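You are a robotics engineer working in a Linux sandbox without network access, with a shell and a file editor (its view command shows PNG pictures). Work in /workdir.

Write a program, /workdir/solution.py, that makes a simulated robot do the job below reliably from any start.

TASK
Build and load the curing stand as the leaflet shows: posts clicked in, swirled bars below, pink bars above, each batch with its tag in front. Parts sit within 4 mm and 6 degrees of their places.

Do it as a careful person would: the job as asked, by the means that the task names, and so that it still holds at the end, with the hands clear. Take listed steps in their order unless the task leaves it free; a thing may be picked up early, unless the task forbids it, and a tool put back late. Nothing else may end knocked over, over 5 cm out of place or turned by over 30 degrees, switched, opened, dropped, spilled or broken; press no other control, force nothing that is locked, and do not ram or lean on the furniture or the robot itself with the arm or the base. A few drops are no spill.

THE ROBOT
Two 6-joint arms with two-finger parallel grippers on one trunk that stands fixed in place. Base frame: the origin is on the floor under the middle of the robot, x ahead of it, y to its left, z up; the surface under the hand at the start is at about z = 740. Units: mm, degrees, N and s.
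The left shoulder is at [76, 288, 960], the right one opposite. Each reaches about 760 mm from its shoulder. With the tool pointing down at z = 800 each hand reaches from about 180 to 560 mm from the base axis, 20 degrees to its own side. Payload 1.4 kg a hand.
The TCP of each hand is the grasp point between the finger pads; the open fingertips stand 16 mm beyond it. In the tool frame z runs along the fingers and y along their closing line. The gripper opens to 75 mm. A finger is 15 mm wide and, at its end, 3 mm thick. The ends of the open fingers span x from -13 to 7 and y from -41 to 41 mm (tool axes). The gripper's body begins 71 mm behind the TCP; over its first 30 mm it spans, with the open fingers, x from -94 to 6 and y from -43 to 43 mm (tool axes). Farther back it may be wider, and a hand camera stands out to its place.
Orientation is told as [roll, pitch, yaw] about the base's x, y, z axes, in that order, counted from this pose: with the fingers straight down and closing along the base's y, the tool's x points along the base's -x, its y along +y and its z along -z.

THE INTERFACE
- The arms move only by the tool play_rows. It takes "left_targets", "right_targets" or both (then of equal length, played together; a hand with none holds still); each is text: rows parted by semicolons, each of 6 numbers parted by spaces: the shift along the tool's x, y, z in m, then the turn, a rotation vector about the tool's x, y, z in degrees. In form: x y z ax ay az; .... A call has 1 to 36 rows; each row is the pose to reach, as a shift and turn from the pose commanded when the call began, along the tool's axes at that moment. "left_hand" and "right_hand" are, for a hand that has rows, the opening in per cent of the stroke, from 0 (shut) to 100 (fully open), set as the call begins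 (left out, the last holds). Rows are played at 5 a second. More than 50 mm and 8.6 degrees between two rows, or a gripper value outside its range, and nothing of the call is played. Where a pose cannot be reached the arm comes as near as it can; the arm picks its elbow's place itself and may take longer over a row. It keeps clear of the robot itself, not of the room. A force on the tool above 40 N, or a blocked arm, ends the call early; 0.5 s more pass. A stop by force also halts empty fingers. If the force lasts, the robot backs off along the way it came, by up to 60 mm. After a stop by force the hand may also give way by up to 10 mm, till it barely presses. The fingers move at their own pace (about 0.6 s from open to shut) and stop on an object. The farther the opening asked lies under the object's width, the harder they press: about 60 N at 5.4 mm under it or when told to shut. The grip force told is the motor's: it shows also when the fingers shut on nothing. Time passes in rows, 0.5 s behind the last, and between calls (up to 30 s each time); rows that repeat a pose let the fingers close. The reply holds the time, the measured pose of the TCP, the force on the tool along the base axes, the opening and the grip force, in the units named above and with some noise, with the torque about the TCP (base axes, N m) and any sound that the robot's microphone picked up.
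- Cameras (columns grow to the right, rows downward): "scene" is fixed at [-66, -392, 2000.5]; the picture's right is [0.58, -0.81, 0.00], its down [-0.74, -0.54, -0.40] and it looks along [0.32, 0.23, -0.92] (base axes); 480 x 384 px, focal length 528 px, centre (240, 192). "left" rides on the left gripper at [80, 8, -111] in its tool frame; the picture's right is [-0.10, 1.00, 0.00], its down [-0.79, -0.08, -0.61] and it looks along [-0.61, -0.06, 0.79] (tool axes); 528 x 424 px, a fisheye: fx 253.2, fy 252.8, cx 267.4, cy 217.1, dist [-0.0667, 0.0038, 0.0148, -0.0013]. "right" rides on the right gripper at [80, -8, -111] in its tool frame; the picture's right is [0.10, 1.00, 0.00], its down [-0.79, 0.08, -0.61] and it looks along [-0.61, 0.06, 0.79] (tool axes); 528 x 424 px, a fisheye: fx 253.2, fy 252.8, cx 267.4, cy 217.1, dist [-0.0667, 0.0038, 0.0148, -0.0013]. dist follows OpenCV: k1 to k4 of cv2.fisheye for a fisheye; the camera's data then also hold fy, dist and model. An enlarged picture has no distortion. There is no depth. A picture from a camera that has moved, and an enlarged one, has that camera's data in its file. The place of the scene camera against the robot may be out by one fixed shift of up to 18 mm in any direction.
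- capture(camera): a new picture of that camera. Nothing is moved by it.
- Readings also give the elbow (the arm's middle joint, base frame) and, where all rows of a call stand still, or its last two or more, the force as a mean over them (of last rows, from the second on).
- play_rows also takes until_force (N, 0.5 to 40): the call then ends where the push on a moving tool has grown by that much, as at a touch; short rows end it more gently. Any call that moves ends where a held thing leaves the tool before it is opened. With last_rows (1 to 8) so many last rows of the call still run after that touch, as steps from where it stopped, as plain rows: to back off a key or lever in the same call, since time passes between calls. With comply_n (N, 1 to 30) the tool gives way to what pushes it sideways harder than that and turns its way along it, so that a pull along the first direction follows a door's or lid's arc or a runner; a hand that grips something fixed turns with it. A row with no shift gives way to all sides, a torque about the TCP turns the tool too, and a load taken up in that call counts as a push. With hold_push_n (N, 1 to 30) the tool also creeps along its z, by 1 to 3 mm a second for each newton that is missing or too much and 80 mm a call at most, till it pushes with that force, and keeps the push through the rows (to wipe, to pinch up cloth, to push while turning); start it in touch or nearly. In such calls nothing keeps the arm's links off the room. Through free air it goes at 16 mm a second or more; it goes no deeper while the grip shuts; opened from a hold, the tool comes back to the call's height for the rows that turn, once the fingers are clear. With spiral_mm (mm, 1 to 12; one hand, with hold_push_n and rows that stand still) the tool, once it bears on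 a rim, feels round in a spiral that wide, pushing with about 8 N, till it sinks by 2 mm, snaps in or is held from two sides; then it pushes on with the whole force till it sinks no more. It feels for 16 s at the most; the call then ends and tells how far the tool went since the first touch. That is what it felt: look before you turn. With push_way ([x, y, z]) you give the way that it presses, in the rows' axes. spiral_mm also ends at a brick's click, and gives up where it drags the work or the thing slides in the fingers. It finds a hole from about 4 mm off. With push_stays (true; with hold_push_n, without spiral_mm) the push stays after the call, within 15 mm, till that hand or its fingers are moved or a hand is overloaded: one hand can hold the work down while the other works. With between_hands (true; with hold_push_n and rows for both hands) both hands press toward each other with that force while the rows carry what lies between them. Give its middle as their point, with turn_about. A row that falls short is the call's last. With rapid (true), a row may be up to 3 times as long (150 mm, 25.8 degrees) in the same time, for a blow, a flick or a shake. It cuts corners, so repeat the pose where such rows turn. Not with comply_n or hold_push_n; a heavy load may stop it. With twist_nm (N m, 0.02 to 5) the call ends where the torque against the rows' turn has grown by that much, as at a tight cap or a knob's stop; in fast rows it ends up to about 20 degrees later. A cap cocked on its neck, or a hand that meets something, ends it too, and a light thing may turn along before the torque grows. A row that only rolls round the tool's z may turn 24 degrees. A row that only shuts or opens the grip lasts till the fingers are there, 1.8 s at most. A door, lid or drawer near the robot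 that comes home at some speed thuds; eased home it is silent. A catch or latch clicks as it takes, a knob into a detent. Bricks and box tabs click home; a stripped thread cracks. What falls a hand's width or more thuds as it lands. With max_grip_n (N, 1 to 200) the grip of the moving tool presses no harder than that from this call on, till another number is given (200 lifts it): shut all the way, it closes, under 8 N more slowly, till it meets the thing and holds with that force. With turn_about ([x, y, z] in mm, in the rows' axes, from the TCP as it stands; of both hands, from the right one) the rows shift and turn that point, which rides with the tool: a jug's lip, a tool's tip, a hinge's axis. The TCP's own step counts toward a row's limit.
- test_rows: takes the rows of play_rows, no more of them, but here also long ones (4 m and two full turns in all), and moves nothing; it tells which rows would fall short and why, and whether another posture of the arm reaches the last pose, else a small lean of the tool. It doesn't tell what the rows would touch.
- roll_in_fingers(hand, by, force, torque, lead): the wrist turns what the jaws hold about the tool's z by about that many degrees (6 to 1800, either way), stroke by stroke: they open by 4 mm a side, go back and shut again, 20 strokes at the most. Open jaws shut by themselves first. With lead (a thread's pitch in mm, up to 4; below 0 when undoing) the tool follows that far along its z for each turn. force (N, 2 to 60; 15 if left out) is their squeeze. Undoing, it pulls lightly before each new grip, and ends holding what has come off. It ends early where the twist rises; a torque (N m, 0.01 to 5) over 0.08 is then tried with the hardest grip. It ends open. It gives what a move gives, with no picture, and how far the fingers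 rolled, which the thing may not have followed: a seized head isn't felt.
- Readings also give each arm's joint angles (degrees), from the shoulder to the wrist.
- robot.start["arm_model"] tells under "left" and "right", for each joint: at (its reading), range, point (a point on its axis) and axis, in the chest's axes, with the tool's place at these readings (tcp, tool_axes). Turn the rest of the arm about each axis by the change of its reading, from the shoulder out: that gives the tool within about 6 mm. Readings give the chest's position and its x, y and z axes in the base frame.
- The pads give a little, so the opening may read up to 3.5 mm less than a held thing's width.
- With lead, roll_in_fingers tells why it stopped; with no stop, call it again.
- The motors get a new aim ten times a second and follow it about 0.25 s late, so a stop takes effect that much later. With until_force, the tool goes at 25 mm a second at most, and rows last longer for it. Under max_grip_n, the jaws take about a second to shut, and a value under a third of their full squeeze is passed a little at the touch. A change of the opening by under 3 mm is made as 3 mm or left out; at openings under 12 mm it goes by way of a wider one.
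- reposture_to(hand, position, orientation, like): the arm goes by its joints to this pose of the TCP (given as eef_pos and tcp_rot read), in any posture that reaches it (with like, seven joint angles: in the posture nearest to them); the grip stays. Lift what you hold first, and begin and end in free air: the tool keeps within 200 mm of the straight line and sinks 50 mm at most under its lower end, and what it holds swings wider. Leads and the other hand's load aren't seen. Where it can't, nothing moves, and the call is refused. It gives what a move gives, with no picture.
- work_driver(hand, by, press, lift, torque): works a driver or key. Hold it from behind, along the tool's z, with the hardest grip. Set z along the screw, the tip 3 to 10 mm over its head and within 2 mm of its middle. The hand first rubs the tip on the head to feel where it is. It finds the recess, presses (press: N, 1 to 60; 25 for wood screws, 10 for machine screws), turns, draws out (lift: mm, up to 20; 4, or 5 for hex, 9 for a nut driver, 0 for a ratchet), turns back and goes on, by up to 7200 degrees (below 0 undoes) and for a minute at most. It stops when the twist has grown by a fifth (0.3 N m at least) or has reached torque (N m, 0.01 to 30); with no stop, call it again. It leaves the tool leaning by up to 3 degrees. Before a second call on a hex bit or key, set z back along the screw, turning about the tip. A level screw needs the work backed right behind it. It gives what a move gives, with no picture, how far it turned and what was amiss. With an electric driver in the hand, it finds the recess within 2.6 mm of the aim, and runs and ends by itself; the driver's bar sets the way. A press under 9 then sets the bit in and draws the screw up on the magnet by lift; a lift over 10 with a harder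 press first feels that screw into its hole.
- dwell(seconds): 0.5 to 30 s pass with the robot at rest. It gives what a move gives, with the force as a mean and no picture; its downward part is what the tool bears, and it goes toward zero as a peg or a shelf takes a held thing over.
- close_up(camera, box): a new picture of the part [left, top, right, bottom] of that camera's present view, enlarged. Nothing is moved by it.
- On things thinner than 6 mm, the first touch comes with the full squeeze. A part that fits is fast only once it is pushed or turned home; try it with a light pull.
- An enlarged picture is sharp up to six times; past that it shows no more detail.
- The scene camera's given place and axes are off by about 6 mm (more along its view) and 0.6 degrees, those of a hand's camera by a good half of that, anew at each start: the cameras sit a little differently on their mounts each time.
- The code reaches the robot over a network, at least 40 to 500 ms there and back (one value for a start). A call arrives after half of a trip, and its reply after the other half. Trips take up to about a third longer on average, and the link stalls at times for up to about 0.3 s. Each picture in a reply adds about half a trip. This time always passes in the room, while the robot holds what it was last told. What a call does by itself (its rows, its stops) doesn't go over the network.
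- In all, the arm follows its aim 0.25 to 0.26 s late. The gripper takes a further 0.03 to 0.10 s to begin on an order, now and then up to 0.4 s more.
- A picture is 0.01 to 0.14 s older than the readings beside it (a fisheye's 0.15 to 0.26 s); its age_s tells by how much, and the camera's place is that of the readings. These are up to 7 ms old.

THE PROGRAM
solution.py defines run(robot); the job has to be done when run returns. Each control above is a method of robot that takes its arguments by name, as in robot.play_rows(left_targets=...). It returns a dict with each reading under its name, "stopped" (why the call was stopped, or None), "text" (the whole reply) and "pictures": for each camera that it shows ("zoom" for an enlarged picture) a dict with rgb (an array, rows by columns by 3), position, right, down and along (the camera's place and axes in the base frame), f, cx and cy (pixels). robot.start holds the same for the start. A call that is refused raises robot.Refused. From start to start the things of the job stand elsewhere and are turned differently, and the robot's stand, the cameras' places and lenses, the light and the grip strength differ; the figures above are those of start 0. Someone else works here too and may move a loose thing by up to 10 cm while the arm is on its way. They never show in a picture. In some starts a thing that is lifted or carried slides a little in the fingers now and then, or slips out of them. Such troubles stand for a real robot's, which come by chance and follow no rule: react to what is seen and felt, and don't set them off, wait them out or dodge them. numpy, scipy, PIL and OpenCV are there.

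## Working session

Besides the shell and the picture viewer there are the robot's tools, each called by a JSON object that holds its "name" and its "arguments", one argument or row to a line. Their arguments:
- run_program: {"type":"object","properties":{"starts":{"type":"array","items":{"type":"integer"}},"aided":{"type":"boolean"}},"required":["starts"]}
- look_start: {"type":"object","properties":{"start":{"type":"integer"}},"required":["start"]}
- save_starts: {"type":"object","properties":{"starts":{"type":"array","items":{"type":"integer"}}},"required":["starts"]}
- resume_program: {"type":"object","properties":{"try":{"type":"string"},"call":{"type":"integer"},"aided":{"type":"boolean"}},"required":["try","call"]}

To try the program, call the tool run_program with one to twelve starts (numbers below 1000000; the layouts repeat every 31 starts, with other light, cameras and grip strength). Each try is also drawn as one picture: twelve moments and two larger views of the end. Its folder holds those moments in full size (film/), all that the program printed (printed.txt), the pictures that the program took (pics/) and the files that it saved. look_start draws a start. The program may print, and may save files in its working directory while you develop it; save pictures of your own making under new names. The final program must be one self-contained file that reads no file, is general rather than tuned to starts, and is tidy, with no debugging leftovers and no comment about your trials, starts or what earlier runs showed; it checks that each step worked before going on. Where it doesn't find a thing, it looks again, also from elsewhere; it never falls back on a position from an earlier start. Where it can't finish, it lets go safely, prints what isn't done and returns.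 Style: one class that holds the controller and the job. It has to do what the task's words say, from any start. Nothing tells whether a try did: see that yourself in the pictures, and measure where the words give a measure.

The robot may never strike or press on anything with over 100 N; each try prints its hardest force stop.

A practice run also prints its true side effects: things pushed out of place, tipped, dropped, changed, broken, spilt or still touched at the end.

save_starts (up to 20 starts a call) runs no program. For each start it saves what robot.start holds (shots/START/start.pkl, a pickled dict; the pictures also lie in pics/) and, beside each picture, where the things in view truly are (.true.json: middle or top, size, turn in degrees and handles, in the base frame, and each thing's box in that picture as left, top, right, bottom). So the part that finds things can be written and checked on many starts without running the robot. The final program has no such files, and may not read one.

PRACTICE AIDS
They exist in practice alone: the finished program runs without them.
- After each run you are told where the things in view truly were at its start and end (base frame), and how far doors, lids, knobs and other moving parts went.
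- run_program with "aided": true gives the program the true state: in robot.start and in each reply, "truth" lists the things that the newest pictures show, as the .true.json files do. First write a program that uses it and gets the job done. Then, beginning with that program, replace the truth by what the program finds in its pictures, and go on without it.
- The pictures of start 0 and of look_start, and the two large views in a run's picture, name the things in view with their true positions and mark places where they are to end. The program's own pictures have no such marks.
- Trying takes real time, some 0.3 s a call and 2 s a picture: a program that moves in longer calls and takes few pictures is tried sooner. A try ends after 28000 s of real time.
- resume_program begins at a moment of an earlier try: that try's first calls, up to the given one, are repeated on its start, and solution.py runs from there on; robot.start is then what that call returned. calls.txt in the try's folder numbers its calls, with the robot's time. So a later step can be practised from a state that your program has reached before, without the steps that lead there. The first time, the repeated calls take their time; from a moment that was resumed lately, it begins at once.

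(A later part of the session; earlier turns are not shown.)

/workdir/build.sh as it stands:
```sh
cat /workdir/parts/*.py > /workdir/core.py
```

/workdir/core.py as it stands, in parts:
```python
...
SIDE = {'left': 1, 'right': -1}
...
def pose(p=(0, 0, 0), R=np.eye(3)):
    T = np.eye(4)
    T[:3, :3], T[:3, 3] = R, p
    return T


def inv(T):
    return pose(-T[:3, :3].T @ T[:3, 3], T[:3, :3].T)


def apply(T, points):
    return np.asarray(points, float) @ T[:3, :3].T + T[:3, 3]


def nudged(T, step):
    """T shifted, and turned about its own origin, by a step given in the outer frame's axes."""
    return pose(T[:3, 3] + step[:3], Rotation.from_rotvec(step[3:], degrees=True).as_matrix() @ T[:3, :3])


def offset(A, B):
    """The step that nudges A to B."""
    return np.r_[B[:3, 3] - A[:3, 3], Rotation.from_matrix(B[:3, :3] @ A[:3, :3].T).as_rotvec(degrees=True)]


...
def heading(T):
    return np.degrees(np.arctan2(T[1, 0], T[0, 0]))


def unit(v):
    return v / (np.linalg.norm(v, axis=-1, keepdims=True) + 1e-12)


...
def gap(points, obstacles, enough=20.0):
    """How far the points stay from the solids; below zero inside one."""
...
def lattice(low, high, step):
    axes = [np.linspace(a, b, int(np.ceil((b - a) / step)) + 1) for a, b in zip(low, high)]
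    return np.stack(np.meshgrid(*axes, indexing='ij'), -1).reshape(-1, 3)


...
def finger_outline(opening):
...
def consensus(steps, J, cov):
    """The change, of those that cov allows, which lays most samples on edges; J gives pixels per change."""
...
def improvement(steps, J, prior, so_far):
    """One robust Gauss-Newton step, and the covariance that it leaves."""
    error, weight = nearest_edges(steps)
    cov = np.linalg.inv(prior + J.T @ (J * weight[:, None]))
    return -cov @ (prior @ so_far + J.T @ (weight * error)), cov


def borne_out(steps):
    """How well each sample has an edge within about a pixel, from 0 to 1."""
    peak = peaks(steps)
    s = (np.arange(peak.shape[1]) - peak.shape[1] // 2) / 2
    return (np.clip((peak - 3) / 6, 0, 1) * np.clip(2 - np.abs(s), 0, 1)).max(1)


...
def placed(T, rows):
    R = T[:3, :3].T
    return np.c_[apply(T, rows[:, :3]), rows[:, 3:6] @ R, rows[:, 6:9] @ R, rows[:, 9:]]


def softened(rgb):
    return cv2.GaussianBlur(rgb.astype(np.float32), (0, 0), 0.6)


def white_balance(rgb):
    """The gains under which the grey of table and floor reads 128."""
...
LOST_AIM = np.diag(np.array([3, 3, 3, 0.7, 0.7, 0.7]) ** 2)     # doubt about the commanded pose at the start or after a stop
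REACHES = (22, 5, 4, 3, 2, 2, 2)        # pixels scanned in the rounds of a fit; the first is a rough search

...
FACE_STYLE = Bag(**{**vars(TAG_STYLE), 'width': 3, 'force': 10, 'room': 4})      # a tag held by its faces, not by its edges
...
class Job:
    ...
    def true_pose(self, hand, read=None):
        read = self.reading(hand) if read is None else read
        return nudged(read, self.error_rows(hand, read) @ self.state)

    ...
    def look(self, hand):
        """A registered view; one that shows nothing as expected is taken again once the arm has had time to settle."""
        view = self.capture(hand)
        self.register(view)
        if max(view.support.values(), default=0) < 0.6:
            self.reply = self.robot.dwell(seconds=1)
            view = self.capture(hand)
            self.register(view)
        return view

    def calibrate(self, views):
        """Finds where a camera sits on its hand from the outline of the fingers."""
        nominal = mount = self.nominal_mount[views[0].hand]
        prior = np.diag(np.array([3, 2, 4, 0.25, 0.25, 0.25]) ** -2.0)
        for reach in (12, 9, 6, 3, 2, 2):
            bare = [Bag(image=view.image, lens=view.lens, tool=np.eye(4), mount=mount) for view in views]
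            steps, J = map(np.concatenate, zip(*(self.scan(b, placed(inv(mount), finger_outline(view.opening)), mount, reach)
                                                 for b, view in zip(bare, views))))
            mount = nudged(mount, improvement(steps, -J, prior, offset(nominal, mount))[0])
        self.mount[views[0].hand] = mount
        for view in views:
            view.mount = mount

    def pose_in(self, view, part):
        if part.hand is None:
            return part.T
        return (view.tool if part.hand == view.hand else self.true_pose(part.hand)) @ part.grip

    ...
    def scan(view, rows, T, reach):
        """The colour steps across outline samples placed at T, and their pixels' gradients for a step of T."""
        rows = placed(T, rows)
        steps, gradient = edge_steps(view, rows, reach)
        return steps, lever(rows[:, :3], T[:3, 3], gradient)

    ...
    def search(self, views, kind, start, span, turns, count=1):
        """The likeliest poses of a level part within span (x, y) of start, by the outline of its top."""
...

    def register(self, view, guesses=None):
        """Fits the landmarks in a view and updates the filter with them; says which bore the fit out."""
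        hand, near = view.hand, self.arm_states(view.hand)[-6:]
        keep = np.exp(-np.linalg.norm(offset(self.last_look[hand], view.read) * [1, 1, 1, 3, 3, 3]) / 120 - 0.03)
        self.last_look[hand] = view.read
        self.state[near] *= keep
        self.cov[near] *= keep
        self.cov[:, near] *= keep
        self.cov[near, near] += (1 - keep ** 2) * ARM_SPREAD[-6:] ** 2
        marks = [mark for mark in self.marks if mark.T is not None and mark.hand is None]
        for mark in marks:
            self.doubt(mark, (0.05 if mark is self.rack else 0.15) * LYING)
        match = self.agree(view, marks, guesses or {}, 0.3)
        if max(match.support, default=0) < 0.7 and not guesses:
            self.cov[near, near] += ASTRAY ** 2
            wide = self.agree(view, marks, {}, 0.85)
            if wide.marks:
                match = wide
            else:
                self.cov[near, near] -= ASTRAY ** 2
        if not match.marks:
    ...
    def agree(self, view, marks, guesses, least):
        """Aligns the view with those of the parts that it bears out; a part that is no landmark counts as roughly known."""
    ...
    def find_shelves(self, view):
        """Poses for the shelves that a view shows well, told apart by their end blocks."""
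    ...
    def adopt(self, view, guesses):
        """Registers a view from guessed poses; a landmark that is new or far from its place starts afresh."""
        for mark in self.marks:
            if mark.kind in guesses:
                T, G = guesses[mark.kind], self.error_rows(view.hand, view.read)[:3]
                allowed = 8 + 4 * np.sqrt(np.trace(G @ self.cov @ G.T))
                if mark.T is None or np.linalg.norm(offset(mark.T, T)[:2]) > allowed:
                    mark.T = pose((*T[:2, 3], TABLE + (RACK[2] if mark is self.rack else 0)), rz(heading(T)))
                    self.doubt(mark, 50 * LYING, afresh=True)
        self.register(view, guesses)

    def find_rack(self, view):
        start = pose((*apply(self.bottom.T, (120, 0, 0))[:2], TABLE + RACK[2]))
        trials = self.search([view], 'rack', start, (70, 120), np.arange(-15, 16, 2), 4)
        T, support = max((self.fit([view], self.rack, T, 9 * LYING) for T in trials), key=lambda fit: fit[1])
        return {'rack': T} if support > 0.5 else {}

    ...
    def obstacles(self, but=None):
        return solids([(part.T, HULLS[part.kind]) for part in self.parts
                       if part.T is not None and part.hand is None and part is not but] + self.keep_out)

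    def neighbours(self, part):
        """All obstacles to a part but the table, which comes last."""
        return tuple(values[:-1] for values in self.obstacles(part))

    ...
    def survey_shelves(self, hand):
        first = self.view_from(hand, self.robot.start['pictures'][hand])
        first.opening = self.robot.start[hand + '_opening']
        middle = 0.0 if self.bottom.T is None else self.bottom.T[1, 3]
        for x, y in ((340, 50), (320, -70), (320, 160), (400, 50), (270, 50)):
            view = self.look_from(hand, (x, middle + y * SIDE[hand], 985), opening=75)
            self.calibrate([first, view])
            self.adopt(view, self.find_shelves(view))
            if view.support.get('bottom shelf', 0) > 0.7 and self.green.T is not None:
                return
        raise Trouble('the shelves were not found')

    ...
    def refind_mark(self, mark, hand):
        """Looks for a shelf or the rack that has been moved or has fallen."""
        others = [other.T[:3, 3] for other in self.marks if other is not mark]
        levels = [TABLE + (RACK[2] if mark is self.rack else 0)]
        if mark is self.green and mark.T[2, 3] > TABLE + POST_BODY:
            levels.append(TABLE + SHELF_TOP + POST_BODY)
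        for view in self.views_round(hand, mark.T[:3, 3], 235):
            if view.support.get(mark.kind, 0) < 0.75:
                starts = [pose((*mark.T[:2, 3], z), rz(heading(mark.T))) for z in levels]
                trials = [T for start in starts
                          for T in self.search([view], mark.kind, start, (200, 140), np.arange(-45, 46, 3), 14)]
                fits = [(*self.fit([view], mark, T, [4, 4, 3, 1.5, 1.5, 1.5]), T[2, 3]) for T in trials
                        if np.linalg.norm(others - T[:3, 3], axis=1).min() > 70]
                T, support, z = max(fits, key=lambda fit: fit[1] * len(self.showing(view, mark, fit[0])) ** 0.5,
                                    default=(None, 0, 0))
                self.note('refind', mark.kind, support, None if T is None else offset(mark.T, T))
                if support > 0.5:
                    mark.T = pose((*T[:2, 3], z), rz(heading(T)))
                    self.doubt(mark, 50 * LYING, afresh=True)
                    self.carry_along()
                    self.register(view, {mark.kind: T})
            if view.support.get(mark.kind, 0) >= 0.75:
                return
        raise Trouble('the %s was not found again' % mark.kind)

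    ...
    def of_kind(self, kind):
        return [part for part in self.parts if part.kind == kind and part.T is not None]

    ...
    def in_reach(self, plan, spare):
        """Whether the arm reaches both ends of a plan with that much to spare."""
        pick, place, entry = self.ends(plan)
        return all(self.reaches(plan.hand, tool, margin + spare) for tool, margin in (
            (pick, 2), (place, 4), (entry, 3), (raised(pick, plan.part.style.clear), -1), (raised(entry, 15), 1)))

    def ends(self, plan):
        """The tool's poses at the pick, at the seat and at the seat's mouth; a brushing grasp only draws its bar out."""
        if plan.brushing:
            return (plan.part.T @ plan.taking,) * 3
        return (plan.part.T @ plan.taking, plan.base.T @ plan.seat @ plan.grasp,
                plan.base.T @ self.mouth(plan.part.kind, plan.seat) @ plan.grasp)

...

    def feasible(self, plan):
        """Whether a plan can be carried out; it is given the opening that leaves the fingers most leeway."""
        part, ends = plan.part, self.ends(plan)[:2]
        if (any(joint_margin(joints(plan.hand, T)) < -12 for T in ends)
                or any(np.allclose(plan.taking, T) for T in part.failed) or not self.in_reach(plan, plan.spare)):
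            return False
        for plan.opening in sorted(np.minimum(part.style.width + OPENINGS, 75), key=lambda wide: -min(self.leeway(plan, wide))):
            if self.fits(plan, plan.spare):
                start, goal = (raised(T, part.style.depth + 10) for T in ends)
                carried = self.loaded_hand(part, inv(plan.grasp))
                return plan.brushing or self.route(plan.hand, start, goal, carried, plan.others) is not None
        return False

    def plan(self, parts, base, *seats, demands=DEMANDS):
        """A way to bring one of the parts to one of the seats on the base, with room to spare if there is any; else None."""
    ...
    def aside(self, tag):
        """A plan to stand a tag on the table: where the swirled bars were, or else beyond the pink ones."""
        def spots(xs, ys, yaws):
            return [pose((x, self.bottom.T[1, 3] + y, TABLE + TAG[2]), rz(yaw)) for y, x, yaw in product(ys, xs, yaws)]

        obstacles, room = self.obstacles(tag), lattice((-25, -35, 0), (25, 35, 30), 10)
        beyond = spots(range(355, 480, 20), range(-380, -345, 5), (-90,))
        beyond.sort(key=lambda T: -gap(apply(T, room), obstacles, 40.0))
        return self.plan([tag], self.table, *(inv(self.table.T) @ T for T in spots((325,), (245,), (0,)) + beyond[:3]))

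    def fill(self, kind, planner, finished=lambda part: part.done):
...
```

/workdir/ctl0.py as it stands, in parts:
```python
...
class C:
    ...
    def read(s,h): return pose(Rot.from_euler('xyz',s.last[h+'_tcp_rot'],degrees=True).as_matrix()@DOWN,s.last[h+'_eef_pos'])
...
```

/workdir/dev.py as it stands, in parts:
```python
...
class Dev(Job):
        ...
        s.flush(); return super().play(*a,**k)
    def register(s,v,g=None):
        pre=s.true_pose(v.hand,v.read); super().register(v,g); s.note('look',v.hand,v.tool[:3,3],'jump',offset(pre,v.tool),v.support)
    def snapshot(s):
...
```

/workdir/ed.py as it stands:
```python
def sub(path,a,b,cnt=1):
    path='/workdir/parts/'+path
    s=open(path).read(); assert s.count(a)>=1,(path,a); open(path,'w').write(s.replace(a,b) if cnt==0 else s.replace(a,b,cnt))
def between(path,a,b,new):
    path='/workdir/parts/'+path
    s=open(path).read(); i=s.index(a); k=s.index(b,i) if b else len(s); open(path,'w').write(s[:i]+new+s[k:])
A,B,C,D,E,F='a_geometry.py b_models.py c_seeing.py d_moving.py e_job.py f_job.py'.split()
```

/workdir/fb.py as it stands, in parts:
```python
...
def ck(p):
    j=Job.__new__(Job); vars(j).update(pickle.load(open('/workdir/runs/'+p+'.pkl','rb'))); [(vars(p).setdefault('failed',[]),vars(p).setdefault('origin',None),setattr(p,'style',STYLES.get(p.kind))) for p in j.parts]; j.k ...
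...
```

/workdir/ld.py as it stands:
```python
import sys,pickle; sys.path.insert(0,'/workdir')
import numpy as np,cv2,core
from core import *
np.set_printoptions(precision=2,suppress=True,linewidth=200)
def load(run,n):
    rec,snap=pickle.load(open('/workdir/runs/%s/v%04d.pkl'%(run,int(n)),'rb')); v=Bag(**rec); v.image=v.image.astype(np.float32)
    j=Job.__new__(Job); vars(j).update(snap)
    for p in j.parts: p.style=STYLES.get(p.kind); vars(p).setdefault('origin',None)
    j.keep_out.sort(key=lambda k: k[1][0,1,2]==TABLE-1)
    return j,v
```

View /workdir/v/m.jpg

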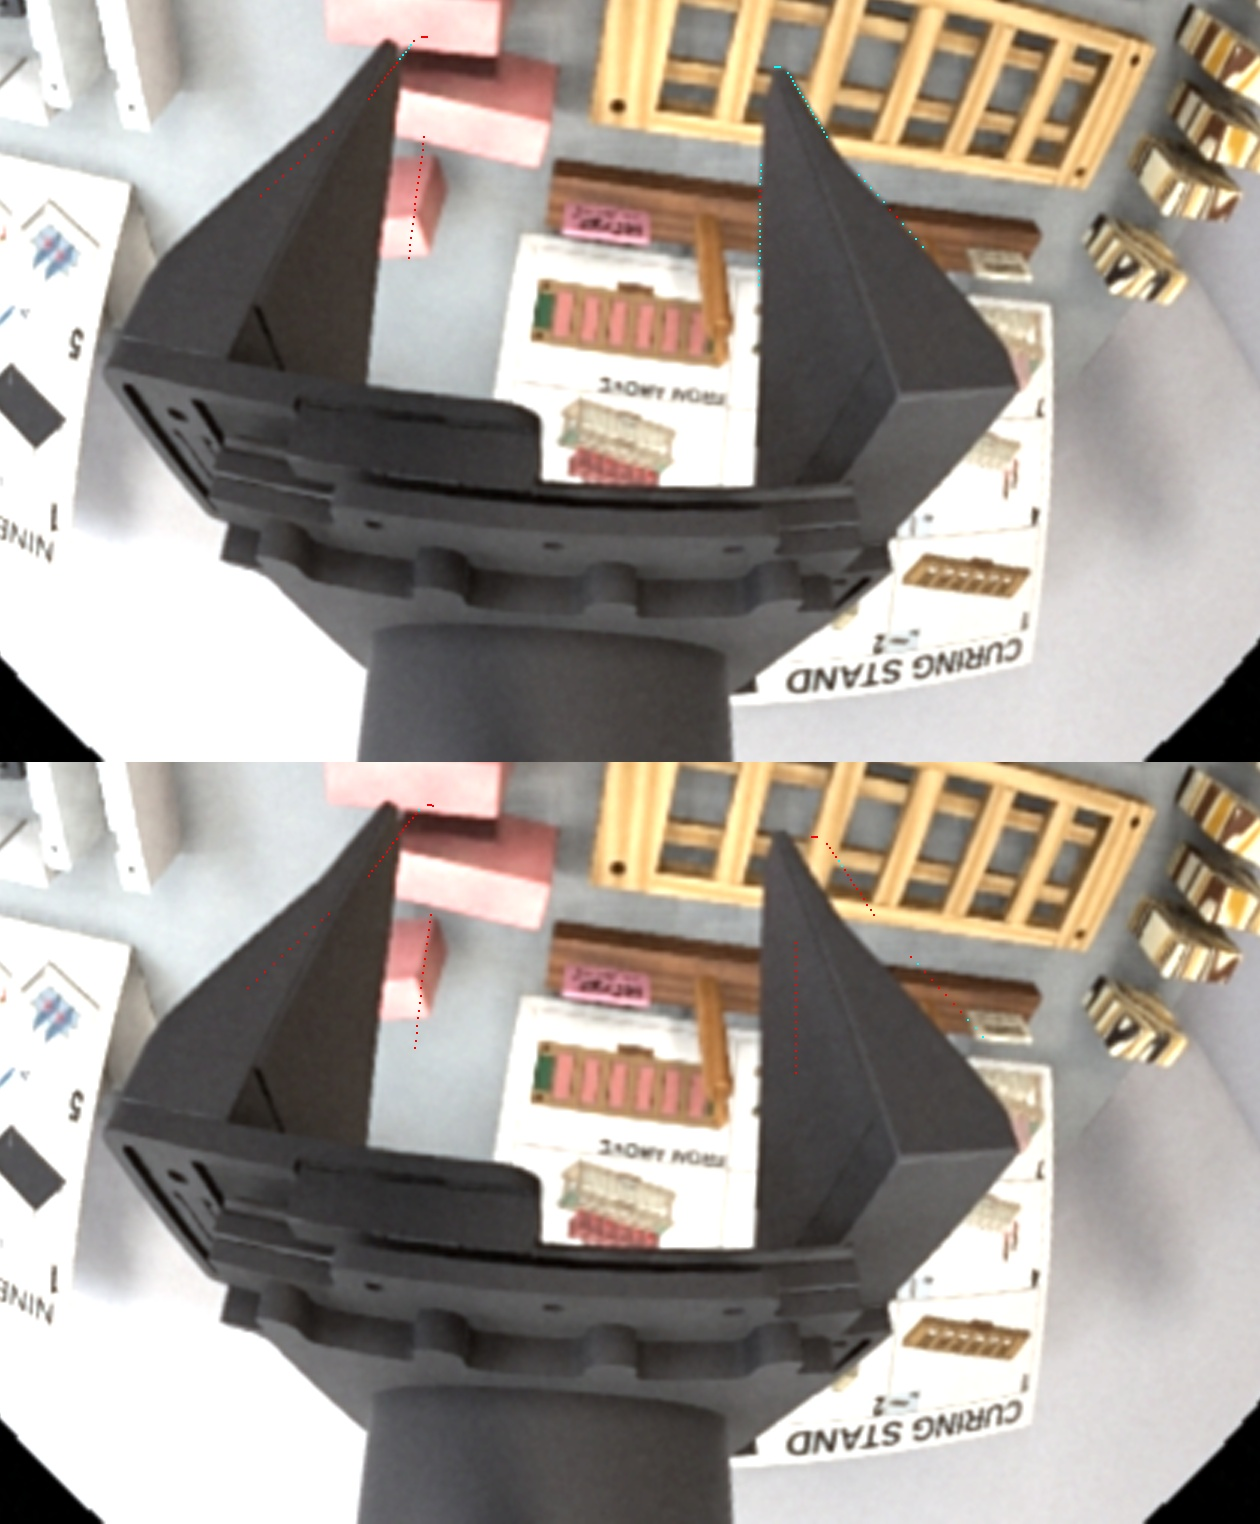

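```bash
cd /workdir; cp -r parts parts_bak13; cat > e33.py <<'E'
from ed import *
between(C,'    def calibrate(self, views):','    def pose_in(','''    def calibrate(self, views):
        """Finds where a camera sits on its hand from the outline of the fingers; gives the share of it that is borne out."""
        nominal = mount = self.nominal_mount[views[0].hand]
        for reach in (30, 7, 5, 3, 2, 2, 2):
            bare = [Bag(image=view.image, lens=view.lens, tool=np.eye(4), mount=mount) for view in views]
            steps, J = map(np.concatenate, zip(*(self.scan(b, placed(inv(mount), finger_outline(view.opening)), mount, reach)
                                                 for b, view in zip(bare, views))))
            if mount is nominal:
                mount = nudged(mount, consensus(steps, -J, MOUNT_DOUBT))
            else:
                mount = nudged(mount, improvement(steps, -J, np.linalg.inv(MOUNT_DOUBT), offset(nominal, mount))[0])
        self.mount[views[0].hand] = mount
        for view in views:
            view.mount = mount
        return borne_out(steps).mean()

''')
sub(C,"REACHES = (22,","MOUNT_DOUBT = np.diag(np.array([3, 2.5, 4, 0.25, 0.25, 0.25]) ** 2)       # about a camera's place on its hand\nREACHES = (22,")
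E
python3 e33.py; sh build.sh; cat > tc3.py <<'E'
from ld import *
import json,glob,re,os
from PIL import Image
for d in sorted(glob.glob('runs/061_start*')+glob.glob('runs/058_start*')+glob.glob('runs/051_start*')+glob.glob('runs/049_start*')+glob.glob('runs/045_start*')):
    out=[]
    log=open(d+'/log.txt').read()
    for hand in SIDE:
        n=int(re.search(r'(?m)^(\d+) \d+ look '+hand,log)[1])
        j,v=load(d[5:],n)
        lens=json.load(open(d+'/pics/000_%s.json'%hand)); rgb=np.array(Image.open(d+'/pics/000_%s.png'%hand).convert('RGB'))
        first=Bag(hand=hand,opening=75,image=softened(rgb)*white_balance(rgb),lens=v.lens)
        old=v.mount
        b=[Bag(image=x.image,lens=x.lens,tool=np.eye(4),mount=old) for x in (first,v)]
        so=np.mean([borne_out(j.scan(x,finger_outline(75),np.eye(4),2)[0]).mean() for x in b])
        s=j.calibrate([first,v])
        out.append('%.2f %.2f %s d=%.2f'%(so,s,np.round(offset(j.nominal_mount[hand],v.mount)[:3],1),np.linalg.norm(offset(old,v.mount)[:3])))
    print(d[5:],*out,sep=' | ')
E
python3 tc3.py
```

```text
045_start16 | 0.89 0.90 [-3.4  0.8  3.7] d=0.07 | 0.98 0.98 [-2.9  3.  -1.7] d=0.14
045_start41 | 0.89 0.89 [-7.1  1.9  6.6] d=0.05 | 0.96 0.95 [ 0.   0.  -3.9] d=0.07
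045_start42 | 0.92 0.92 [2.  0.1 1.4] d=0.02 | 0.96 0.96 [-1.1 -1.4  0.6] d=0.05
045_start43 | 0.96 0.96 [ 0.1  0.1 -1.6] d=0.01 | 0.94 0.94 [-4.  -0.2  1.5] d=0.02
045_start44 | 0.93 0.93 [ 0.6  1.7 -2.5] d=0.06 | 0.99 0.99 [-4.2 -2.4  5.6] d=0.04
045_start45 | 0.94 0.94 [-1.2  0.8  3.9] d=0.03 | 1.00 1.00 [ 4.9 -1.3 -9.6] d=0.04
045_start46 | 0.98 0.97 [-1.9 -1.8  6.6] d=0.10 | 0.95 0.96 [-3.6 -0.3  5.6] d=0.09
045_start47 | 0.87 0.87 [-3.1 -3.3 -1. ] d=0.14 | 0.97 0.97 [1.4 0.4 2.3] d=0.09
045_start48 | 0.89 0.89 [-0.  -1.3 -0.8] d=0.04 | 0.98 0.98 [ 3.4  0.2 -6.5] d=0.01
045_start49 | 0.90 0.90 [-3.  -1.6  0.7] d=0.09 | 0.94 0.94 [-0.1 -4.2  2.3] d=0.14
045_start50 | 0.95 0.95 [1.7 0.6 1.9] d=0.01 | 0.92 0.92 [ 1.3  1.6 -2.8] d=0.04
045_start79 | 0.86 0.87 [ 1.2  3.5 -0.2] d=0.14 | 0.98 0.97 [-8.8  0.2  3. ] d=0.12
049_start133 | 0.86 0.86 [-5.3 -0.5  4.4] d=0.02 | 0.94 0.94 [-1.5  1.5 -3.2] d=0.03
049_start134 | 0.89 0.89 [-1.9 -2.   3.5] d=0.08 | 0.97 0.97 [ 3.9 -2.1 -8.3] d=0.10
049_start136 | 0.96 0.96 [-0.3 -2.2  0.9] d=0.07 | 0.95 0.95 [-0.1 -1.7 -0.4] d=0.04
049_start137 | 0.95 0.95 [ 3.1  1.8 -2.4] d=0.12 | 0.93 0.94 [ 2.2  1.4 -1.6] d=0.11
049_start138 | 0.94 0.94 [ 1.1  0.3 -4.3] d=0.04 | 0.99 0.99 [-1.1 -0.9 -0.9] d=0.02Traceback (most recent call last):
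  File "/workdir/tc3.py", line 8, in <module>
    n=int(re.search(r'(?m)^(\d+) \d+ look '+hand,log)[1])
          ~~~~~~~~~~~~~~~~~~~~~~~~~~~~~~~~~~~~~~~~~~~^^^
TypeError: 'NoneType' object is not subscriptable
```

```bash
cd /workdir; sed -i "s/^        n=int(re.search/        if ' look '+hand not in log: continue\n        n=int(re.search/" tc3.py; python3 tc3.py | tail -n +18
```

```text
049_start139 | 0.92 0.92 [-2.5  2.8  5.8] d=0.10
049_start140 | 0.86 0.86 [ 2.7 -1.   3.4] d=0.13 | 0.97 0.97 [-2.1  4.1 -1.8] d=0.13
049_start142 | 0.89 0.89 [ 0.2 -0.7 -4.4] d=0.13 | 0.90 0.90 [ 0.3 -1.1  2.3] d=0.10
049_start41 | 0.89 0.89 [-7.   1.7  6.5] d=0.08 | 0.94 0.95 [ 0.1  0.  -3.9] d=0.05
049_start42 | 0.92 0.92 [2.  0.1 1.4] d=0.01 | 0.95 0.95 [-1.1 -1.4  0.6] d=0.05
049_start48 | 0.90 0.90 [-0.  -1.3 -0.8] d=0.03 | 0.98 0.98 [ 3.4  0.2 -6.5] d=0.03
049_start79 | 0.87 0.88 [ 1.2  3.5 -0.2] d=0.16 | 0.97 0.98 [-8.8  0.1  3. ] d=0.09
051_start134 | 0.89 0.89 [-1.9 -2.   3.5] d=0.09 | 0.96 0.97 [ 4.  -2.1 -8.4] d=0.10
051_start136 | 0.94 0.94 [-0.3 -2.3  0.9] d=0.09 | 0.94 0.94 [-0.  -1.6 -0.5] d=0.04
051_start139 | 0.94 0.94 [-2.5  2.7  5.7] d=0.10 | 0.93 0.93 [-4.6 -1.8  7.6] d=0.09
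051_start142 | 0.88 0.87 [ 0.2 -0.7 -4.3] d=0.12 | 0.92 0.92 [ 0.3 -1.1  2.4] d=0.10
051_start155 | 0.96 0.96 [ 3.8 -0.5 -1.7] d=0.02 | 0.96 0.96 [-2.2 -0.7  1.8] d=0.05
051_start156 | 0.87 0.88 [ 0.2 -0.1  2.4] d=0.12 | 0.96 0.96 [-7.2 -0.   6.4] d=0.10
051_start157 | 0.91 0.90 [-5.9  0.4  5.4] d=0.07 | 0.94 0.94 [-2.2 -0.7 -0.8] d=0.14
051_start158 | 0.57 0.92 [-7.8 -3.3  1.3] d=8.23 | 0.46 0.89 [ 0.5 -7.7 -2.2] d=10.34
051_start159 | 0.85 0.85 [-5.7 -0.3  4.6] d=0.08 | 0.97 0.97 [-0.3 -0.7  0. ] d=0.11
051_start160 | 0.92 0.93 [0.5 2.6 1.1] d=0.05 | 0.90 0.90 [-0.9  1.6 -0.4] d=0.06
051_start161 | 0.90 0.90 [ 1.9  0.  -0.4] d=0.02 | 0.94 0.94 [-4.7  4.2  4.3] d=0.10
051_start162 | 0.86 0.86 [1.1 0.7 1.6] d=0.04 | 0.94 0.93 [ 1.   0.8 -4.1] d=0.02
058_start165 | 0.90 0.90 [-0.   1.5 -4.4] d=0.04 | 0.95 0.95 [ 1.2 -0.1 -4.2] d=0.02
058_start166 | 0.91 0.91 [0.4 0.5 0.7] d=0.05 | 0.96 0.96 [-3.8  1.7  2.2] d=0.04
058_start167 | 0.97 0.97 [-3.8 -2.   4.6] d=0.04 | 0.93 0.93 [-1.3 -1.2 -1.4] d=0.04
058_start168 | 0.84 0.84 [ 2.5  0.4 -5.5] d=0.09 | 0.95 0.95 [ 0.1 -0.8 -5.7] d=0.10
058_start169 | 0.95 0.95 [-1.8  2.9  0.3] d=0.09 | 0.97 0.97 [-3.2  0.5  2.2] d=0.03
058_start170 | 0.95 0.95 [ 4.2 -1.1  0.8] d=0.12 | 0.95 0.95 [-1.3  0.5  0.7] d=0.09
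058_start171 | 0.94 0.94 [ 0.3  1.7 -2.2] d=0.04 | 0.97 0.97 [-3.4  0.5  4.1] d=0.02
058_start172 | 0.93 0.92 [-5.8 -0.5  2.6] d=0.10 | 0.97 0.97 [-4.6  1.   2.9] d=0.08
058_start173 | 0.92 0.92 [-0.7  0.3 -0.1] d=0.01 | 0.89 0.89 [ 3.8 -1.4 -3.5] d=0.05
058_start174 | 0.90 0.90 [-2.6  2.2 -1.1] d=0.10 | 0.93 0.93 [-1.2 -1.9 -2.5] d=0.11
058_start186 | 0.95 0.96 [0.5 0.1 2.6] d=0.02 | 0.97 0.97 [-3.4 -0.9  8.2] d=0.02
058_start187 | 0.91 0.91 [ 0.5 -0.1  0.4] d=0.06 | 0.99 0.99 [ 0.4 -1.5 -4.7] d=0.06
061_start188 | 0.91 0.91 [-2.7 -1.2  1.7] d=0.20 | 0.87 0.87 [ 1.5 -2.  -2. ] d=0.25
061_start20 | 0.84 0.85 [-0.7  2.5  3.4] d=0.13 | 0.95 0.95 [ 1.6 -0.2 -2.8] d=0.11
061_start21 | 0.84 0.84 [-2.1  2.   2.2] d=0.06 | 0.98 0.98 [-0.5  2.4  0.4] d=0.07
061_start22 | 0.88 0.88 [ 1.7 -0.5 -6.1] d=0.03 | 0.96 0.96 [ 2.8 -3.  -1.3] d=0.08
061_start23 | 0.94 0.94 [-0.6 -4.4  0. ] d=0.17 | 0.95 0.95 [-2.  -0.1  2.3] d=0.02
061_start24 | 0.97 0.97 [-0.8 -3.  -3.4] d=0.10 | 0.96 0.97 [ 2.5  3.4 -1. ] d=0.08
061_start25 | 0.88 0.88 [-3.7 -0.9  1.7] d=0.11 | 0.94 0.94 [ 4.3  1.8 -2. ] d=0.10
061_start26 | 0.92 0.91 [-3.7  1.2  4.6] d=0.04 | 0.94 0.94 [-0.9 -0.1 -3. ] d=0.01
061_start27 | 0.94 0.94 [ 1.5  0.9 -3.2] d=0.02 | 0.96 0.96 [-0.9 -1.2  0.4] d=0.03
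061_start28 | 0.95 0.95 [ 2.3  2.3 -5.2] d=0.11 | 0.92 0.92 [-1.4  2.   0.2] d=0.11
061_start29 | 0.92 0.92 [-3.4 -0.9  0.3] d=0.06 | 0.50 0.93 [-0.5  7.5 -0.5] d=14.63
061_start30 | 0.94 0.94 [ 3.3  0.8 -5.5] d=0.03 | 0.96 0.96 [-6.3  2.   3.2] d=0.06
```

```bash
cd /workdir; sed -i 's/np.array(\[3, 2.5, 4, 0.25, 0.25, 0.25\])/np.array([3.5, 3, 4, 0.25, 0.25, 0.25])/' parts/c_seeing.py; sh build.sh; cat > tc4.py <<'E'
from ld import *
import json,glob,re,os
from PIL import Image
rng=np.random.default_rng(1); bad=0; N=0
for d in sorted(glob.glob('runs/061_start*')+glob.glob('runs/058_start*')):
    log=open(d+'/log.txt').read()
    for hand in SIDE:
        n=int(re.search(r'(?m)^(\d+) \d+ look '+hand,log)[1])
        j,v=load(d[5:],n)
        rgb=np.array(Image.open(d+'/pics/000_%s.png'%hand).convert('RGB'))
        first=Bag(hand=hand,opening=75,image=softened(rgb)*white_balance(rgb),lens=v.lens)
        s0=j.calibrate([first,v]); good=v.mount
        for k in range(4):
            dd=unit(rng.standard_normal(3))*13
            j.nominal_mount[hand]=pose(dd)@good
            s=j.calibrate([first,v]); e=np.linalg.norm(offset(good,v.mount)[:3]); N+=1
            if e>1.2 or s<0.8: bad+=1; print(d,hand,dd,s0,s,e)
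print(bad,N)
E
python3 tc4.py
```

```text
0 192
```

```bash
cd /workdir; grep -v pulse runs/061_start25/log.txt | head -34 | grep -v glide | cut -c1-170; grep -n "TROUBLE\|refind" runs/061_start25/log.txt | head -20; grep -h -m2 "look left" runs/0{45,49,51,58,61}_start*/log.txt | awk 'NR%2==0' | sed 's/.*jump//' | cut -c1-70 | sort -k7 | head -70
```

```text
4 12 look left [313.8 183.5 986.7] jump [-9.4 0.30 1.74 -0.22 2.59 0.22] b1.00 g1.00
6 19 look left [504.5 119.1 912.0] jump [0.26 4.2 -3.6 2.22 0.14 -3.0] b0.40
6 19 look left [503.7 119.8 912.7] jump [-0.78 0.74 0.65 0.45 -0.03 0.25] b0.40 r0.83
8 25 look left [514.6 274.5 915.1] jump [4.7 4.7 0.90 -0.71 0.26 -0.48] b0.97 g0.95 r0.79
10 29 look left [402.9 247.9 910.6] jump [-3.5 -1.51 -3.7 -0.12 0.17 0.26] b1.00 g1.00 r0.60
12 32 look left [285.2 245.8 912.8] jump [1.40 -2.92 -1.34 -0.04 -0.18 -0.46] b1.00 g1.00 r0.69
12 32 bar swirled bar 0.96 [228.7 278.5] -85.01
12 32 bar swirled bar 0.95 [571.7 316.3] -90.07
12 32 bar swirled bar 0.93 [377.4 260.0] 82.72
12 32 bar swirled bar 0.91 [433.5 296.4] -87.86
12 32 bar swirled bar 0.90 [309.0 309.1] -64.26
12 32 bar swirled bar 0.90 [485.7 267.5] 86.81
15 49 look right [323.7 -183.6 986.3] jump [0.62 -2.58 1.47 -0.33 1.02 1.15] b0.99 g1.00 r0.72
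17 56 look right [500.0 -31.8 913.9] jump [-5.9 3.0 -1.37 0.05 0.49 -0.00] b1.00 r0.73
19 62 look right [495.5 -216.3 912.5] jump [0.44 1.01 -0.49 0.38 -0.19 -0.18] b1.00 g0.95 r0.86
21 66 look right [393.4 -186.1 914.4] jump [-3.5 -3.8 -0.12 -0.16 0.31 -0.34] b1.00 g1.00 r0.55
23 68 look right [273.8 -184.4 914.7] jump [-1.52 -1.91 -0.05 -0.38 0.01 -0.12] b1.00 g0.99 r0.55
23 68 bar pink bar 1.00 [606.5 -235.3] 94.09
23 68 bar pink bar 0.99 [237.2 -233.5] -72.89
23 68 bar pink bar 0.97 [322.6 -275.3] -80.93
23 68 bar pink bar 0.96 [378.4 -238.8] 85.41
119:79 175 TROUBLE the swirled bar slipped out
350:222 440 TROUBLE the swirl tag is not where it was
361:228 458 TROUBLE the swirl tag is not where it was
 [0.26 4.2 -3.6 2.22 0.14 -3.0] b0.40
 [0.91 -1.60 0.90 0.08 0.03 1.33] b0.96 g0.99
 [1.76 -1.58 1.20 0.09 -0.22 1.18] b0.96 g0.99
 [1.62 -1.55 0.58 0.17 -0.21 1.44] b0.97 g1.00
 [-1.17 1.20 -2.34 0.55 0.39 -0.79] b0.98
 [-2.01 -0.05 -0.94 0.25 0.36 1.29] b0.98 g1.00
 [-0.15 0.42 -2.93 0.47 0.19 -0.40] b1.00
 [-0.22 1.01 -3.7 0.66 0.27 -0.81] b1.00
 [-0.30 -0.39 -1.74 -0.02 0.21 0.05] b1.00
 [-0.32 -0.85 -3.4 -0.18 0.35 0.42] b1.00
 [-0.42 -0.74 -2.64 -0.19 0.28 0.35] b1.00
 [-0.42 -1.06 -1.12 -0.38 0.15 0.87] b1.00
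 [-0.47 -0.16 -1.62 -0.05 0.26 0.04] b1.00
 [-0.48 -0.71 -0.53 -0.32 0.12 0.72] b1.00
 [-0.50 1.61 -1.64 0.74 0.24 -1.50] b1.00
 [-0.58 -0.48 -1.68 -0.00 0.23 0.24] b1.00
 [-0.64 1.32 -3.2 0.69 0.31 -0.64] b1.00
 [-0.67 -0.62 -2.50 -0.22 0.34 0.43] b1.00
 [-0.70 1.32 -3.2 0.65 0.32 -0.75] b1.00
 [-0.72 2.45 -2.85 1.19 0.26 -1.82] b1.00
 [-0.74 1.28 -1.04 0.62 0.22 -1.43] b1.00
 [-0.76 2.82 -2.03 1.15 0.25 -2.09] b1.00
 [-0.80 0.65 -4.5 0.56 0.38 -0.30] b1.00
 [-0.82 -0.62 -3.1 -0.21 0.44 0.45] b1.00
 [-0.94 0.69 -3.5 0.39 0.39 -0.22] b1.00
 [-0.96 1.21 -3.2 0.55 0.38 -0.42] b1.00
 [-1.00 -0.61 -0.99 -0.29 0.25 0.83] b1.00
 [-1.02 -0.71 -4.7 -0.13 0.61 0.30] b1.00
 [-1.02 0.62 -3.5 0.38 0.40 -0.17] b1.00
 [-1.07 0.42 -3.5 0.32 0.40 -0.02] b1.00
 [-1.11 1.48 -0.64 0.70 0.26 -1.33] b1.00
 [-1.14 -0.72 -2.57 -0.14 0.41 0.96] b1.00
 [-1.15 0.42 -3.5 0.29 0.42 0.00] b1.00
 [-1.17 1.47 -1.04 0.68 0.31 -1.42] b1.00
 [-1.21 1.38 -0.71 0.62 0.27 -1.40] b1.00
 [-1.32 0.99 -2.14 0.29 0.36 -0.45] b1.00
 [-1.38 -0.63 -2.63 -0.19 0.44 0.94] b1.00
 [-1.39 2.26 -4.4 1.03 0.51 -1.41] b1.00
 [-1.41 5.2 -3.4 2.37 0.62 -4.4] b1.00
 [-1.52 1.26 -2.61 0.53 0.50 -0.34] b1.00
 [-1.69 1.65 -1.78 0.60 0.42 -0.90] b1.00
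 [-1.76 -0.69 -1.82 -0.38 0.43 1.17] b1.00
 [-1.91 1.12 -1.86 0.63 0.37 -1.01] b1.00
 [-1.99 1.75 -1.86 0.79 0.45 -1.12] b1.00
 [-2.08 1.54 -2.64 0.57 0.59 -0.87] b1.00
 [-2.87 0.64 1.20 -0.23 0.44 0.56] b1.00
 [0.08 0.11 -1.25 0.16 0.11 -0.32] b1.00
 [0.55 -1.68 -3.8 -0.22 0.23 0.90] b1.00
 [0.70 5.3 -3.2 2.20 0.07 -4.7] b1.00
 [0.97 -2.37 -1.97 -0.66 0.00 1.26] b1.00
 [0.98 -2.13 -4.0 -0.20 0.19 1.13] b1.00
 [1.13 1.64 -2.45 0.82 0.11 -2.13] b1.00
 [1.14 -1.78 -2.27 -0.20 0.01 0.71] b1.00
 [1.32 -4.5 -5.0 -0.70 0.05 2.35] b1.00
 [1.32 1.45 -3.2 0.87 0.12 -2.10] b1.00
 [1.39 1.57 -2.97 0.83 0.13 -2.21] b1.00
 [1.49 1.27 -3.3 0.79 0.10 -2.09] b1.00
 [1.68 -2.23 -4.1 -0.26 0.01 0.72] b1.00
 [2.05 -1.10 0.92 0.09 -0.14 0.97] b1.00 g1.00
 [2.06 -1.07 0.63 0.12 -0.15 1.13] g1.00
```

```bash
cd /workdir; cat > e34.py <<'E'
from ed import *
sub(C,'''    def register(self, view, guesses=None):
        """Fits the landmarks in a view and updates the filter with them; says which bore the fit out."""''','''    def register(self, view, guesses=None, least=0.3):
        """Fits the landmarks in a view and updates the filter with those of which the least share is borne out."""''')
sub(C,"match = self.agree(view, marks, guesses or {}, 0.3)","match = self.agree(view, marks, guesses or {}, least)")
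sub(E,'''            self.calibrate([first, view])
            self.adopt(view, self.find_shelves(view))
            if view.support.get('bottom shelf', 0) > 0.7 and self.green.T is not None:
                return
''','''            if self.calibrate([first, view]) > 0.7:
                self.adopt(view, self.find_shelves(view))
                if view.support.get('bottom shelf', 0) > 0.7 and self.green.T is not None:
                    return
''')
sub(E,'''            self.register(view)
            if self.rack.T is None and (guess := self.find_rack(view)):
                self.adopt(view, guess)
            if self.rack.T is not None:
                return view
''','''            self.register(view, least=0.7)
            if 'bottom shelf' not in view.support:
                self.adopt(view, self.find_shelves(view))
            if view.support.get('bottom shelf', 0) >= 0.7:
                if self.rack.T is None and (guess := self.find_rack(view)):
                    self.adopt(view, guess)
                if self.rack.T is not None:
                    return view
''')
sub(C,"        self.register(view, guesses)\n\n    def find_rack","        self.register(view, guesses, 0.6)\n\n    def find_rack")
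E
python3 e34.py; sh build.sh; sed -i 's/def register(s,v,g=None):/def register(s,v,g=None,least=0.3):/; s/super().register(v,g);/super().register(v,g,least);/' dev.py; cat > t25.py <<'E'
from ld import *
j,_=load('061_start25',4); j6,v=load('061_start25',6); j.reply=j6.reply
pre=j.true_pose('left',v.read); v.tool=pre
j.register(v,least=0.7); print(v.support,offset(pre,v.tool))
g=j.find_shelves(v); print({k:offset(j.bottom.T if k[0]=='b' else j.green.T,T) for k,T in g.items()})
j.adopt(v,g); print(v.support,offset(pre,v.tool))
g=j.find_rack(v); j.adopt(v,g); print(v.support,j.rack.T[:3,3],j.bottom.T[:3,3], apply(inv(j.bottom.T),j.rack.T[:3,3]), apply(inv(j6.bottom.T),j6.rack.T[:3,3]))
E
python3 t25.py; grep -i "rack\|shelf" runs/061_start25/printed.txt | head; ls runs/061_start25 | grep -v "^[vozc]"
```

```text
{} [-0.02 -0.   -0.14  0.01 -0.04 -0.  ]
{'bottom shelf': array([ -2.27, -32.97,   6.46,  -3.2 ,  -0.7 ,  -0.51])}
{'bottom shelf': np.float64(1.0)} [-2.22  7.4  -1.67  3.12  0.53 -5.9 ]
{'bottom shelf': np.float64(1.0), 'rack': np.float64(0.8360106576248055)} [567.99  37.57 748.99] [452.94  28.74 740.01] [115.15   7.48   8.97] [115.27 -10.73   9.  ]
Stopped because the swirl tag was not found again. Not in place: swirl tag (1), post (4), green shelf (1), pink bar (6), rose tag (1).
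film
film.png
log.txt
pics
printed.txt
solution.py
```

```bash
cd /workdir; cat > e35.py <<'E'
from ed import *
sub(E,'''            if view.support.get(mark.kind, 0) < 0.75:
                starts''','''            so_far = view.support.get(mark.kind, 0)
            if so_far < 0.92:
                starts''')
sub(E,"                if support > 0.5:\n                    mark.T = pose((*T[:2, 3], z)","                if support > max(so_far + 0.07, 0.5):\n                    mark.T = pose((*T[:2, 3], z)")
E
python3 e35.py; sh build.sh; cat fb.py; cat > tas.py <<'E'
from fb import *
import glob,sys,time
seen=set()
for d in sorted(glob.glob('runs/061_start*')+glob.glob('runs/058_start*')+glob.glob('runs/051_start*')+glob.glob('runs/049_start*')+glob.glob('runs/045_start*'),reverse=True):
    lay=int(d.split('start')[1])%31
    f=sorted(glob.glob(d+'/ck*rose_tag.pkl'))
    if not f or lay in seen: continue
    seen.add(lay)
    j=ck(f[0][5:-4]); j.note=lambda *a:None
    tag=j.of_kind('rose tag')[0]; tag.style=FACE_STYLE
    t=time.time(); p=j.aside(tag); t=time.time()-t
    if p is None: print(lay,d,'NONE',t); continue
    tool=j.ends(p)[1]; T=p.base.T@p.seat
    eye=(tool@j.mount[p.hand])[:3,3]
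    g=[min(gap(np.linspace(apply(T,(0,y,z)),eye,30),j.neighbours(tag),30.) for y in (-20,20)) for z in (-16,0)]
    print(lay,d[5:],p.hand,T[:2,3]-(0,j.bottom.T[1,3]),round(heading(T)),'by %.0f'%j.bottom.T[1,3],'spare',p.spare,'sight',np.round(g),'room %.0f'%gap(apply(T,lattice((-25, -35, 0), (25, 35, 30), 10)),j.neighbours(tag),40.),'%.1fs'%t)
E
python3 tas.py
```

```text
import sys,pickle,time; sys.path.insert(0,'/workdir')
from ld import *
def ck(p):
    j=Job.__new__(Job); vars(j).update(pickle.load(open('/workdir/runs/'+p+'.pkl','rb'))); [(vars(p).setdefault('failed',[]),vars(p).setdefault('origin',None),setattr(p,'style',STYLES.get(p.kind))) for p in j.parts]; j.keep_out.sort(key=lambda k: k[1][0,1,2]==TABLE-1); return j
if __name__=='__main__':
  for p,kind in (('039_start99/ck0664_trouble','pink bar'),('039_start95/ck0164_swirled_bar','swirled bar')):
    j=ck(p); log=[]; j.note=lambda *w: log.append(w)
    bar=[b for b in j.of_kind(kind) if not b.done][0]; T0=bar.T.copy(); print(p,T0[:3,3],heading(T0))
    for h in SIDE: print(h,offset(j.read_pose(h,pose(T0[:3,3],DOWN)),pose(T0[:3,3],DOWN)))
    for yaw in (-110,-90,-70):
        out=[]
        for x in (173,177,181,186):
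            j.set_at(bar,j.table,pose((x,*T0[1:3,3]),rz(yaw))); t=time.time()
            pl=j.next_bar(j.green if kind=='pink bar' else j.bottom,kind)
            w=log[-1] if pl else None
            out.append('%d:'%x+('%s t%.0f l%d %s o%d s%.1f'%(w[3][0],w[8],w[10],w[12].round(),w[14],w[16]) if pl else 'NONE')+' (%.0fs)'%(time.time()-t))
        print(yaw,' | '.join(out),flush=True)
30 061_start30 right [ 415. -365.] -90 by 74 spare 8 sight [27. 27.] room 24 0.1s
29 061_start29 right [325. 245.] 0 by -13 spare 8 sight [19. 26.] room 40 0.2s
28 061_start28 right [325. 245.] 0 by -62 spare 8 sight [23. 29.] room 38 0.2s
27 061_start27 right [ 355. -365.] -90 by 16 spare 8 sight [30. 30.] room 23 0.1s
26 061_start26 right [325. 245.] 0 by -70 spare 8 sight [14. 22.] room 32 0.2s
24 061_start24 right [325. 245.] 0 by -24 spare 8 sight [20. 21.] room 39 0.2s
23 061_start23 right [ 395. -370.] -90 by 89 spare 2.5 sight [28. 28.] room 19 0.2s
22 061_start22 right [ 395. -370.] -90 by 35 spare 8 sight [-7. -2.] room 21 0.1s
21 061_start21 right [ 395. -365.] -90 by 16 spare 8 sight [30. 30.] room 24 0.1s
2 061_start188 right [325. 245.] 0 by -26 spare 8 sight [10. 16.] room 26 0.2s
1 058_start187 right [ 375. -370.] -90 by 40 spare 8 sight [30. 30.] room 20 0.1s
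0 058_start186 right [325. 245.] 0 by -128 spare 8 sight [21. 28.] room 35 0.2s
19 058_start174 right [325. 245.] 0 by -75 spare 8 sight [20. 25.] room 40 0.2s
18 058_start173 right [325. 245.] 0 by -72 spare 8 sight [27. 30.] room 40 0.2s
17 058_start172 right [ 355. -365.] -90 by 15 spare 8 sight [30. 30.] room 23 0.1s
16 058_start171 right [ 355. -370.] -90 by 78 spare 8 sight [30. 30.] room 22 0.1s
14 058_start169 right [ 355. -370.] -90 by 86 spare 8 sight [30. 30.] room 20 0.1s
13 058_start168 right [ 355. -370.] -90 by 80 spare 8 sight [30. 30.] room 22 0.1s
12 058_start167 right [325. 245.] 0 by -62 spare 8 sight [30. 30.] room 40 0.2s
11 058_start166 right [ 355. -370.] -90 by 38 spare 8 sight [30. 30.] room 22 0.1s
10 058_start165 right [325. 245.] 0 by -65 spare 8 sight [17. 25.] room 39 0.2s
7 051_start162 right [325. 245.] 0 by -85 spare 8 sight [29. 29.] room 34 0.2s
6 051_start161 right [ 455. -370.] -90 by 89 spare 8 sight [30. 30.] room 21 0.1s
5 051_start160 right [325. 245.] 0 by -80 spare 8 sight [22. 24.] room 19 0.2s
4 051_start159 right [ 355. -370.] -90 by 81 spare 8 sight [28. 28.] room 19 0.1s
3 051_start158 right [325. 245.] 0 by -26 spare 8 sight [17. 23.] room 40 0.2s
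15 051_start139 right [325. 245.] 0 by -92 spare 8 sight [17. 24.] room 40 0.2s
9 049_start133 right [325. 245.] 0 by -121 spare 8 sight [20. 24.] room 40 0.2s
```

```bash
cd /workdir; cat > e36.py <<'E'
from ed import *
sub(F,'''    def feasible(self, plan):''','''    def in_sight(self, plan):
        """Whether the camera will see a tag that it has to stand up."""
        eye, T = (self.ends(plan)[1] @ self.mount[plan.hand])[:3, 3], plan.base.T @ plan.seat
        return all(gap(np.linspace(apply(T, (0, y, -10)), eye, 30), plan.others) > 5 for y in (-20, 20))

    def feasible(self, plan):''')
sub(F,'''                or any(np.allclose(plan.taking, T) for T in part.failed) or not self.in_reach(plan, plan.spare)):
''','''                or any(np.allclose(plan.taking, T) for T in part.failed) or not self.in_reach(plan, plan.spare)
                or part.style is FACE_STYLE and not self.in_sight(plan)):
''')
sub(F,'''        beyond = spots(range(355, 480, 20), range(-380, -345, 5), (-90,))
        beyond.sort(key=lambda T: -gap(apply(T, room), obstacles, 40.0))
        return self.plan([tag], self.table, *(inv(self.table.T) @ T for T in spots((325,), (245,), (0,)) + beyond[:3]))
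''','''        rows = [spots((x,), range(-380, -345, 5), (-90,)) for x in (*range(355, 500, 20), 335, 315, 295)]
        beyond = sorted((max(row, key=roominess) for row in rows), key=roominess, reverse=True)
        return self.plan([tag], self.table, *(inv(self.table.T) @ T for T in spots((325,), (245,), (0,)) + beyond[:7]))
''')
sub(F,'''        obstacles, room = self.obstacles(tag), lattice((-25, -35, 0), (25, 35, 30), 10)
''','''        def roominess(T):
            return gap(apply(T, lattice((-25, -35, 0), (25, 35, 30), 10)), self.obstacles(tag), 40.0)

''')
E
python3 e36.py; sh build.sh; python3 tas.py | grep -v " 245"
```

```text
30 061_start30 right [ 415. -365.] -90 by 74 spare 8 sight [27. 27.] room 24 0.1s
27 061_start27 right [ 355. -365.] -90 by 16 spare 8 sight [30. 30.] room 23 0.1s
23 061_start23 right [ 395. -370.] -90 by 89 spare 2.5 sight [28. 28.] room 19 0.4s
22 061_start22 right [ 415. -370.] -90 by 35 spare 8 sight [ 6. 10.] room 21 0.2s
21 061_start21 right [ 395. -365.] -90 by 16 spare 8 sight [30. 30.] room 24 0.1s
1 058_start187 right [ 375. -370.] -90 by 40 spare 8 sight [30. 30.] room 20 0.1s
17 058_start172 right [ 355. -365.] -90 by 15 spare 8 sight [30. 30.] room 23 0.1s
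16 058_start171 right [ 355. -370.] -90 by 78 spare 8 sight [30. 30.] room 22 0.1s
14 058_start169 right [ 355. -370.] -90 by 86 spare 8 sight [30. 30.] room 20 0.1s
13 058_start168 right [ 355. -370.] -90 by 80 spare 8 sight [30. 30.] room 22 0.1s
11 058_start166 right [ 355. -370.] -90 by 38 spare 8 sight [30. 30.] room 22 0.1s
6 051_start161 right [ 455. -370.] -90 by 89 spare 8 sight [30. 30.] room 21 0.1s
4 051_start159 right [ 355. -370.] -90 by 81 spare 8 sight [28. 28.] room 19 0.1s
```

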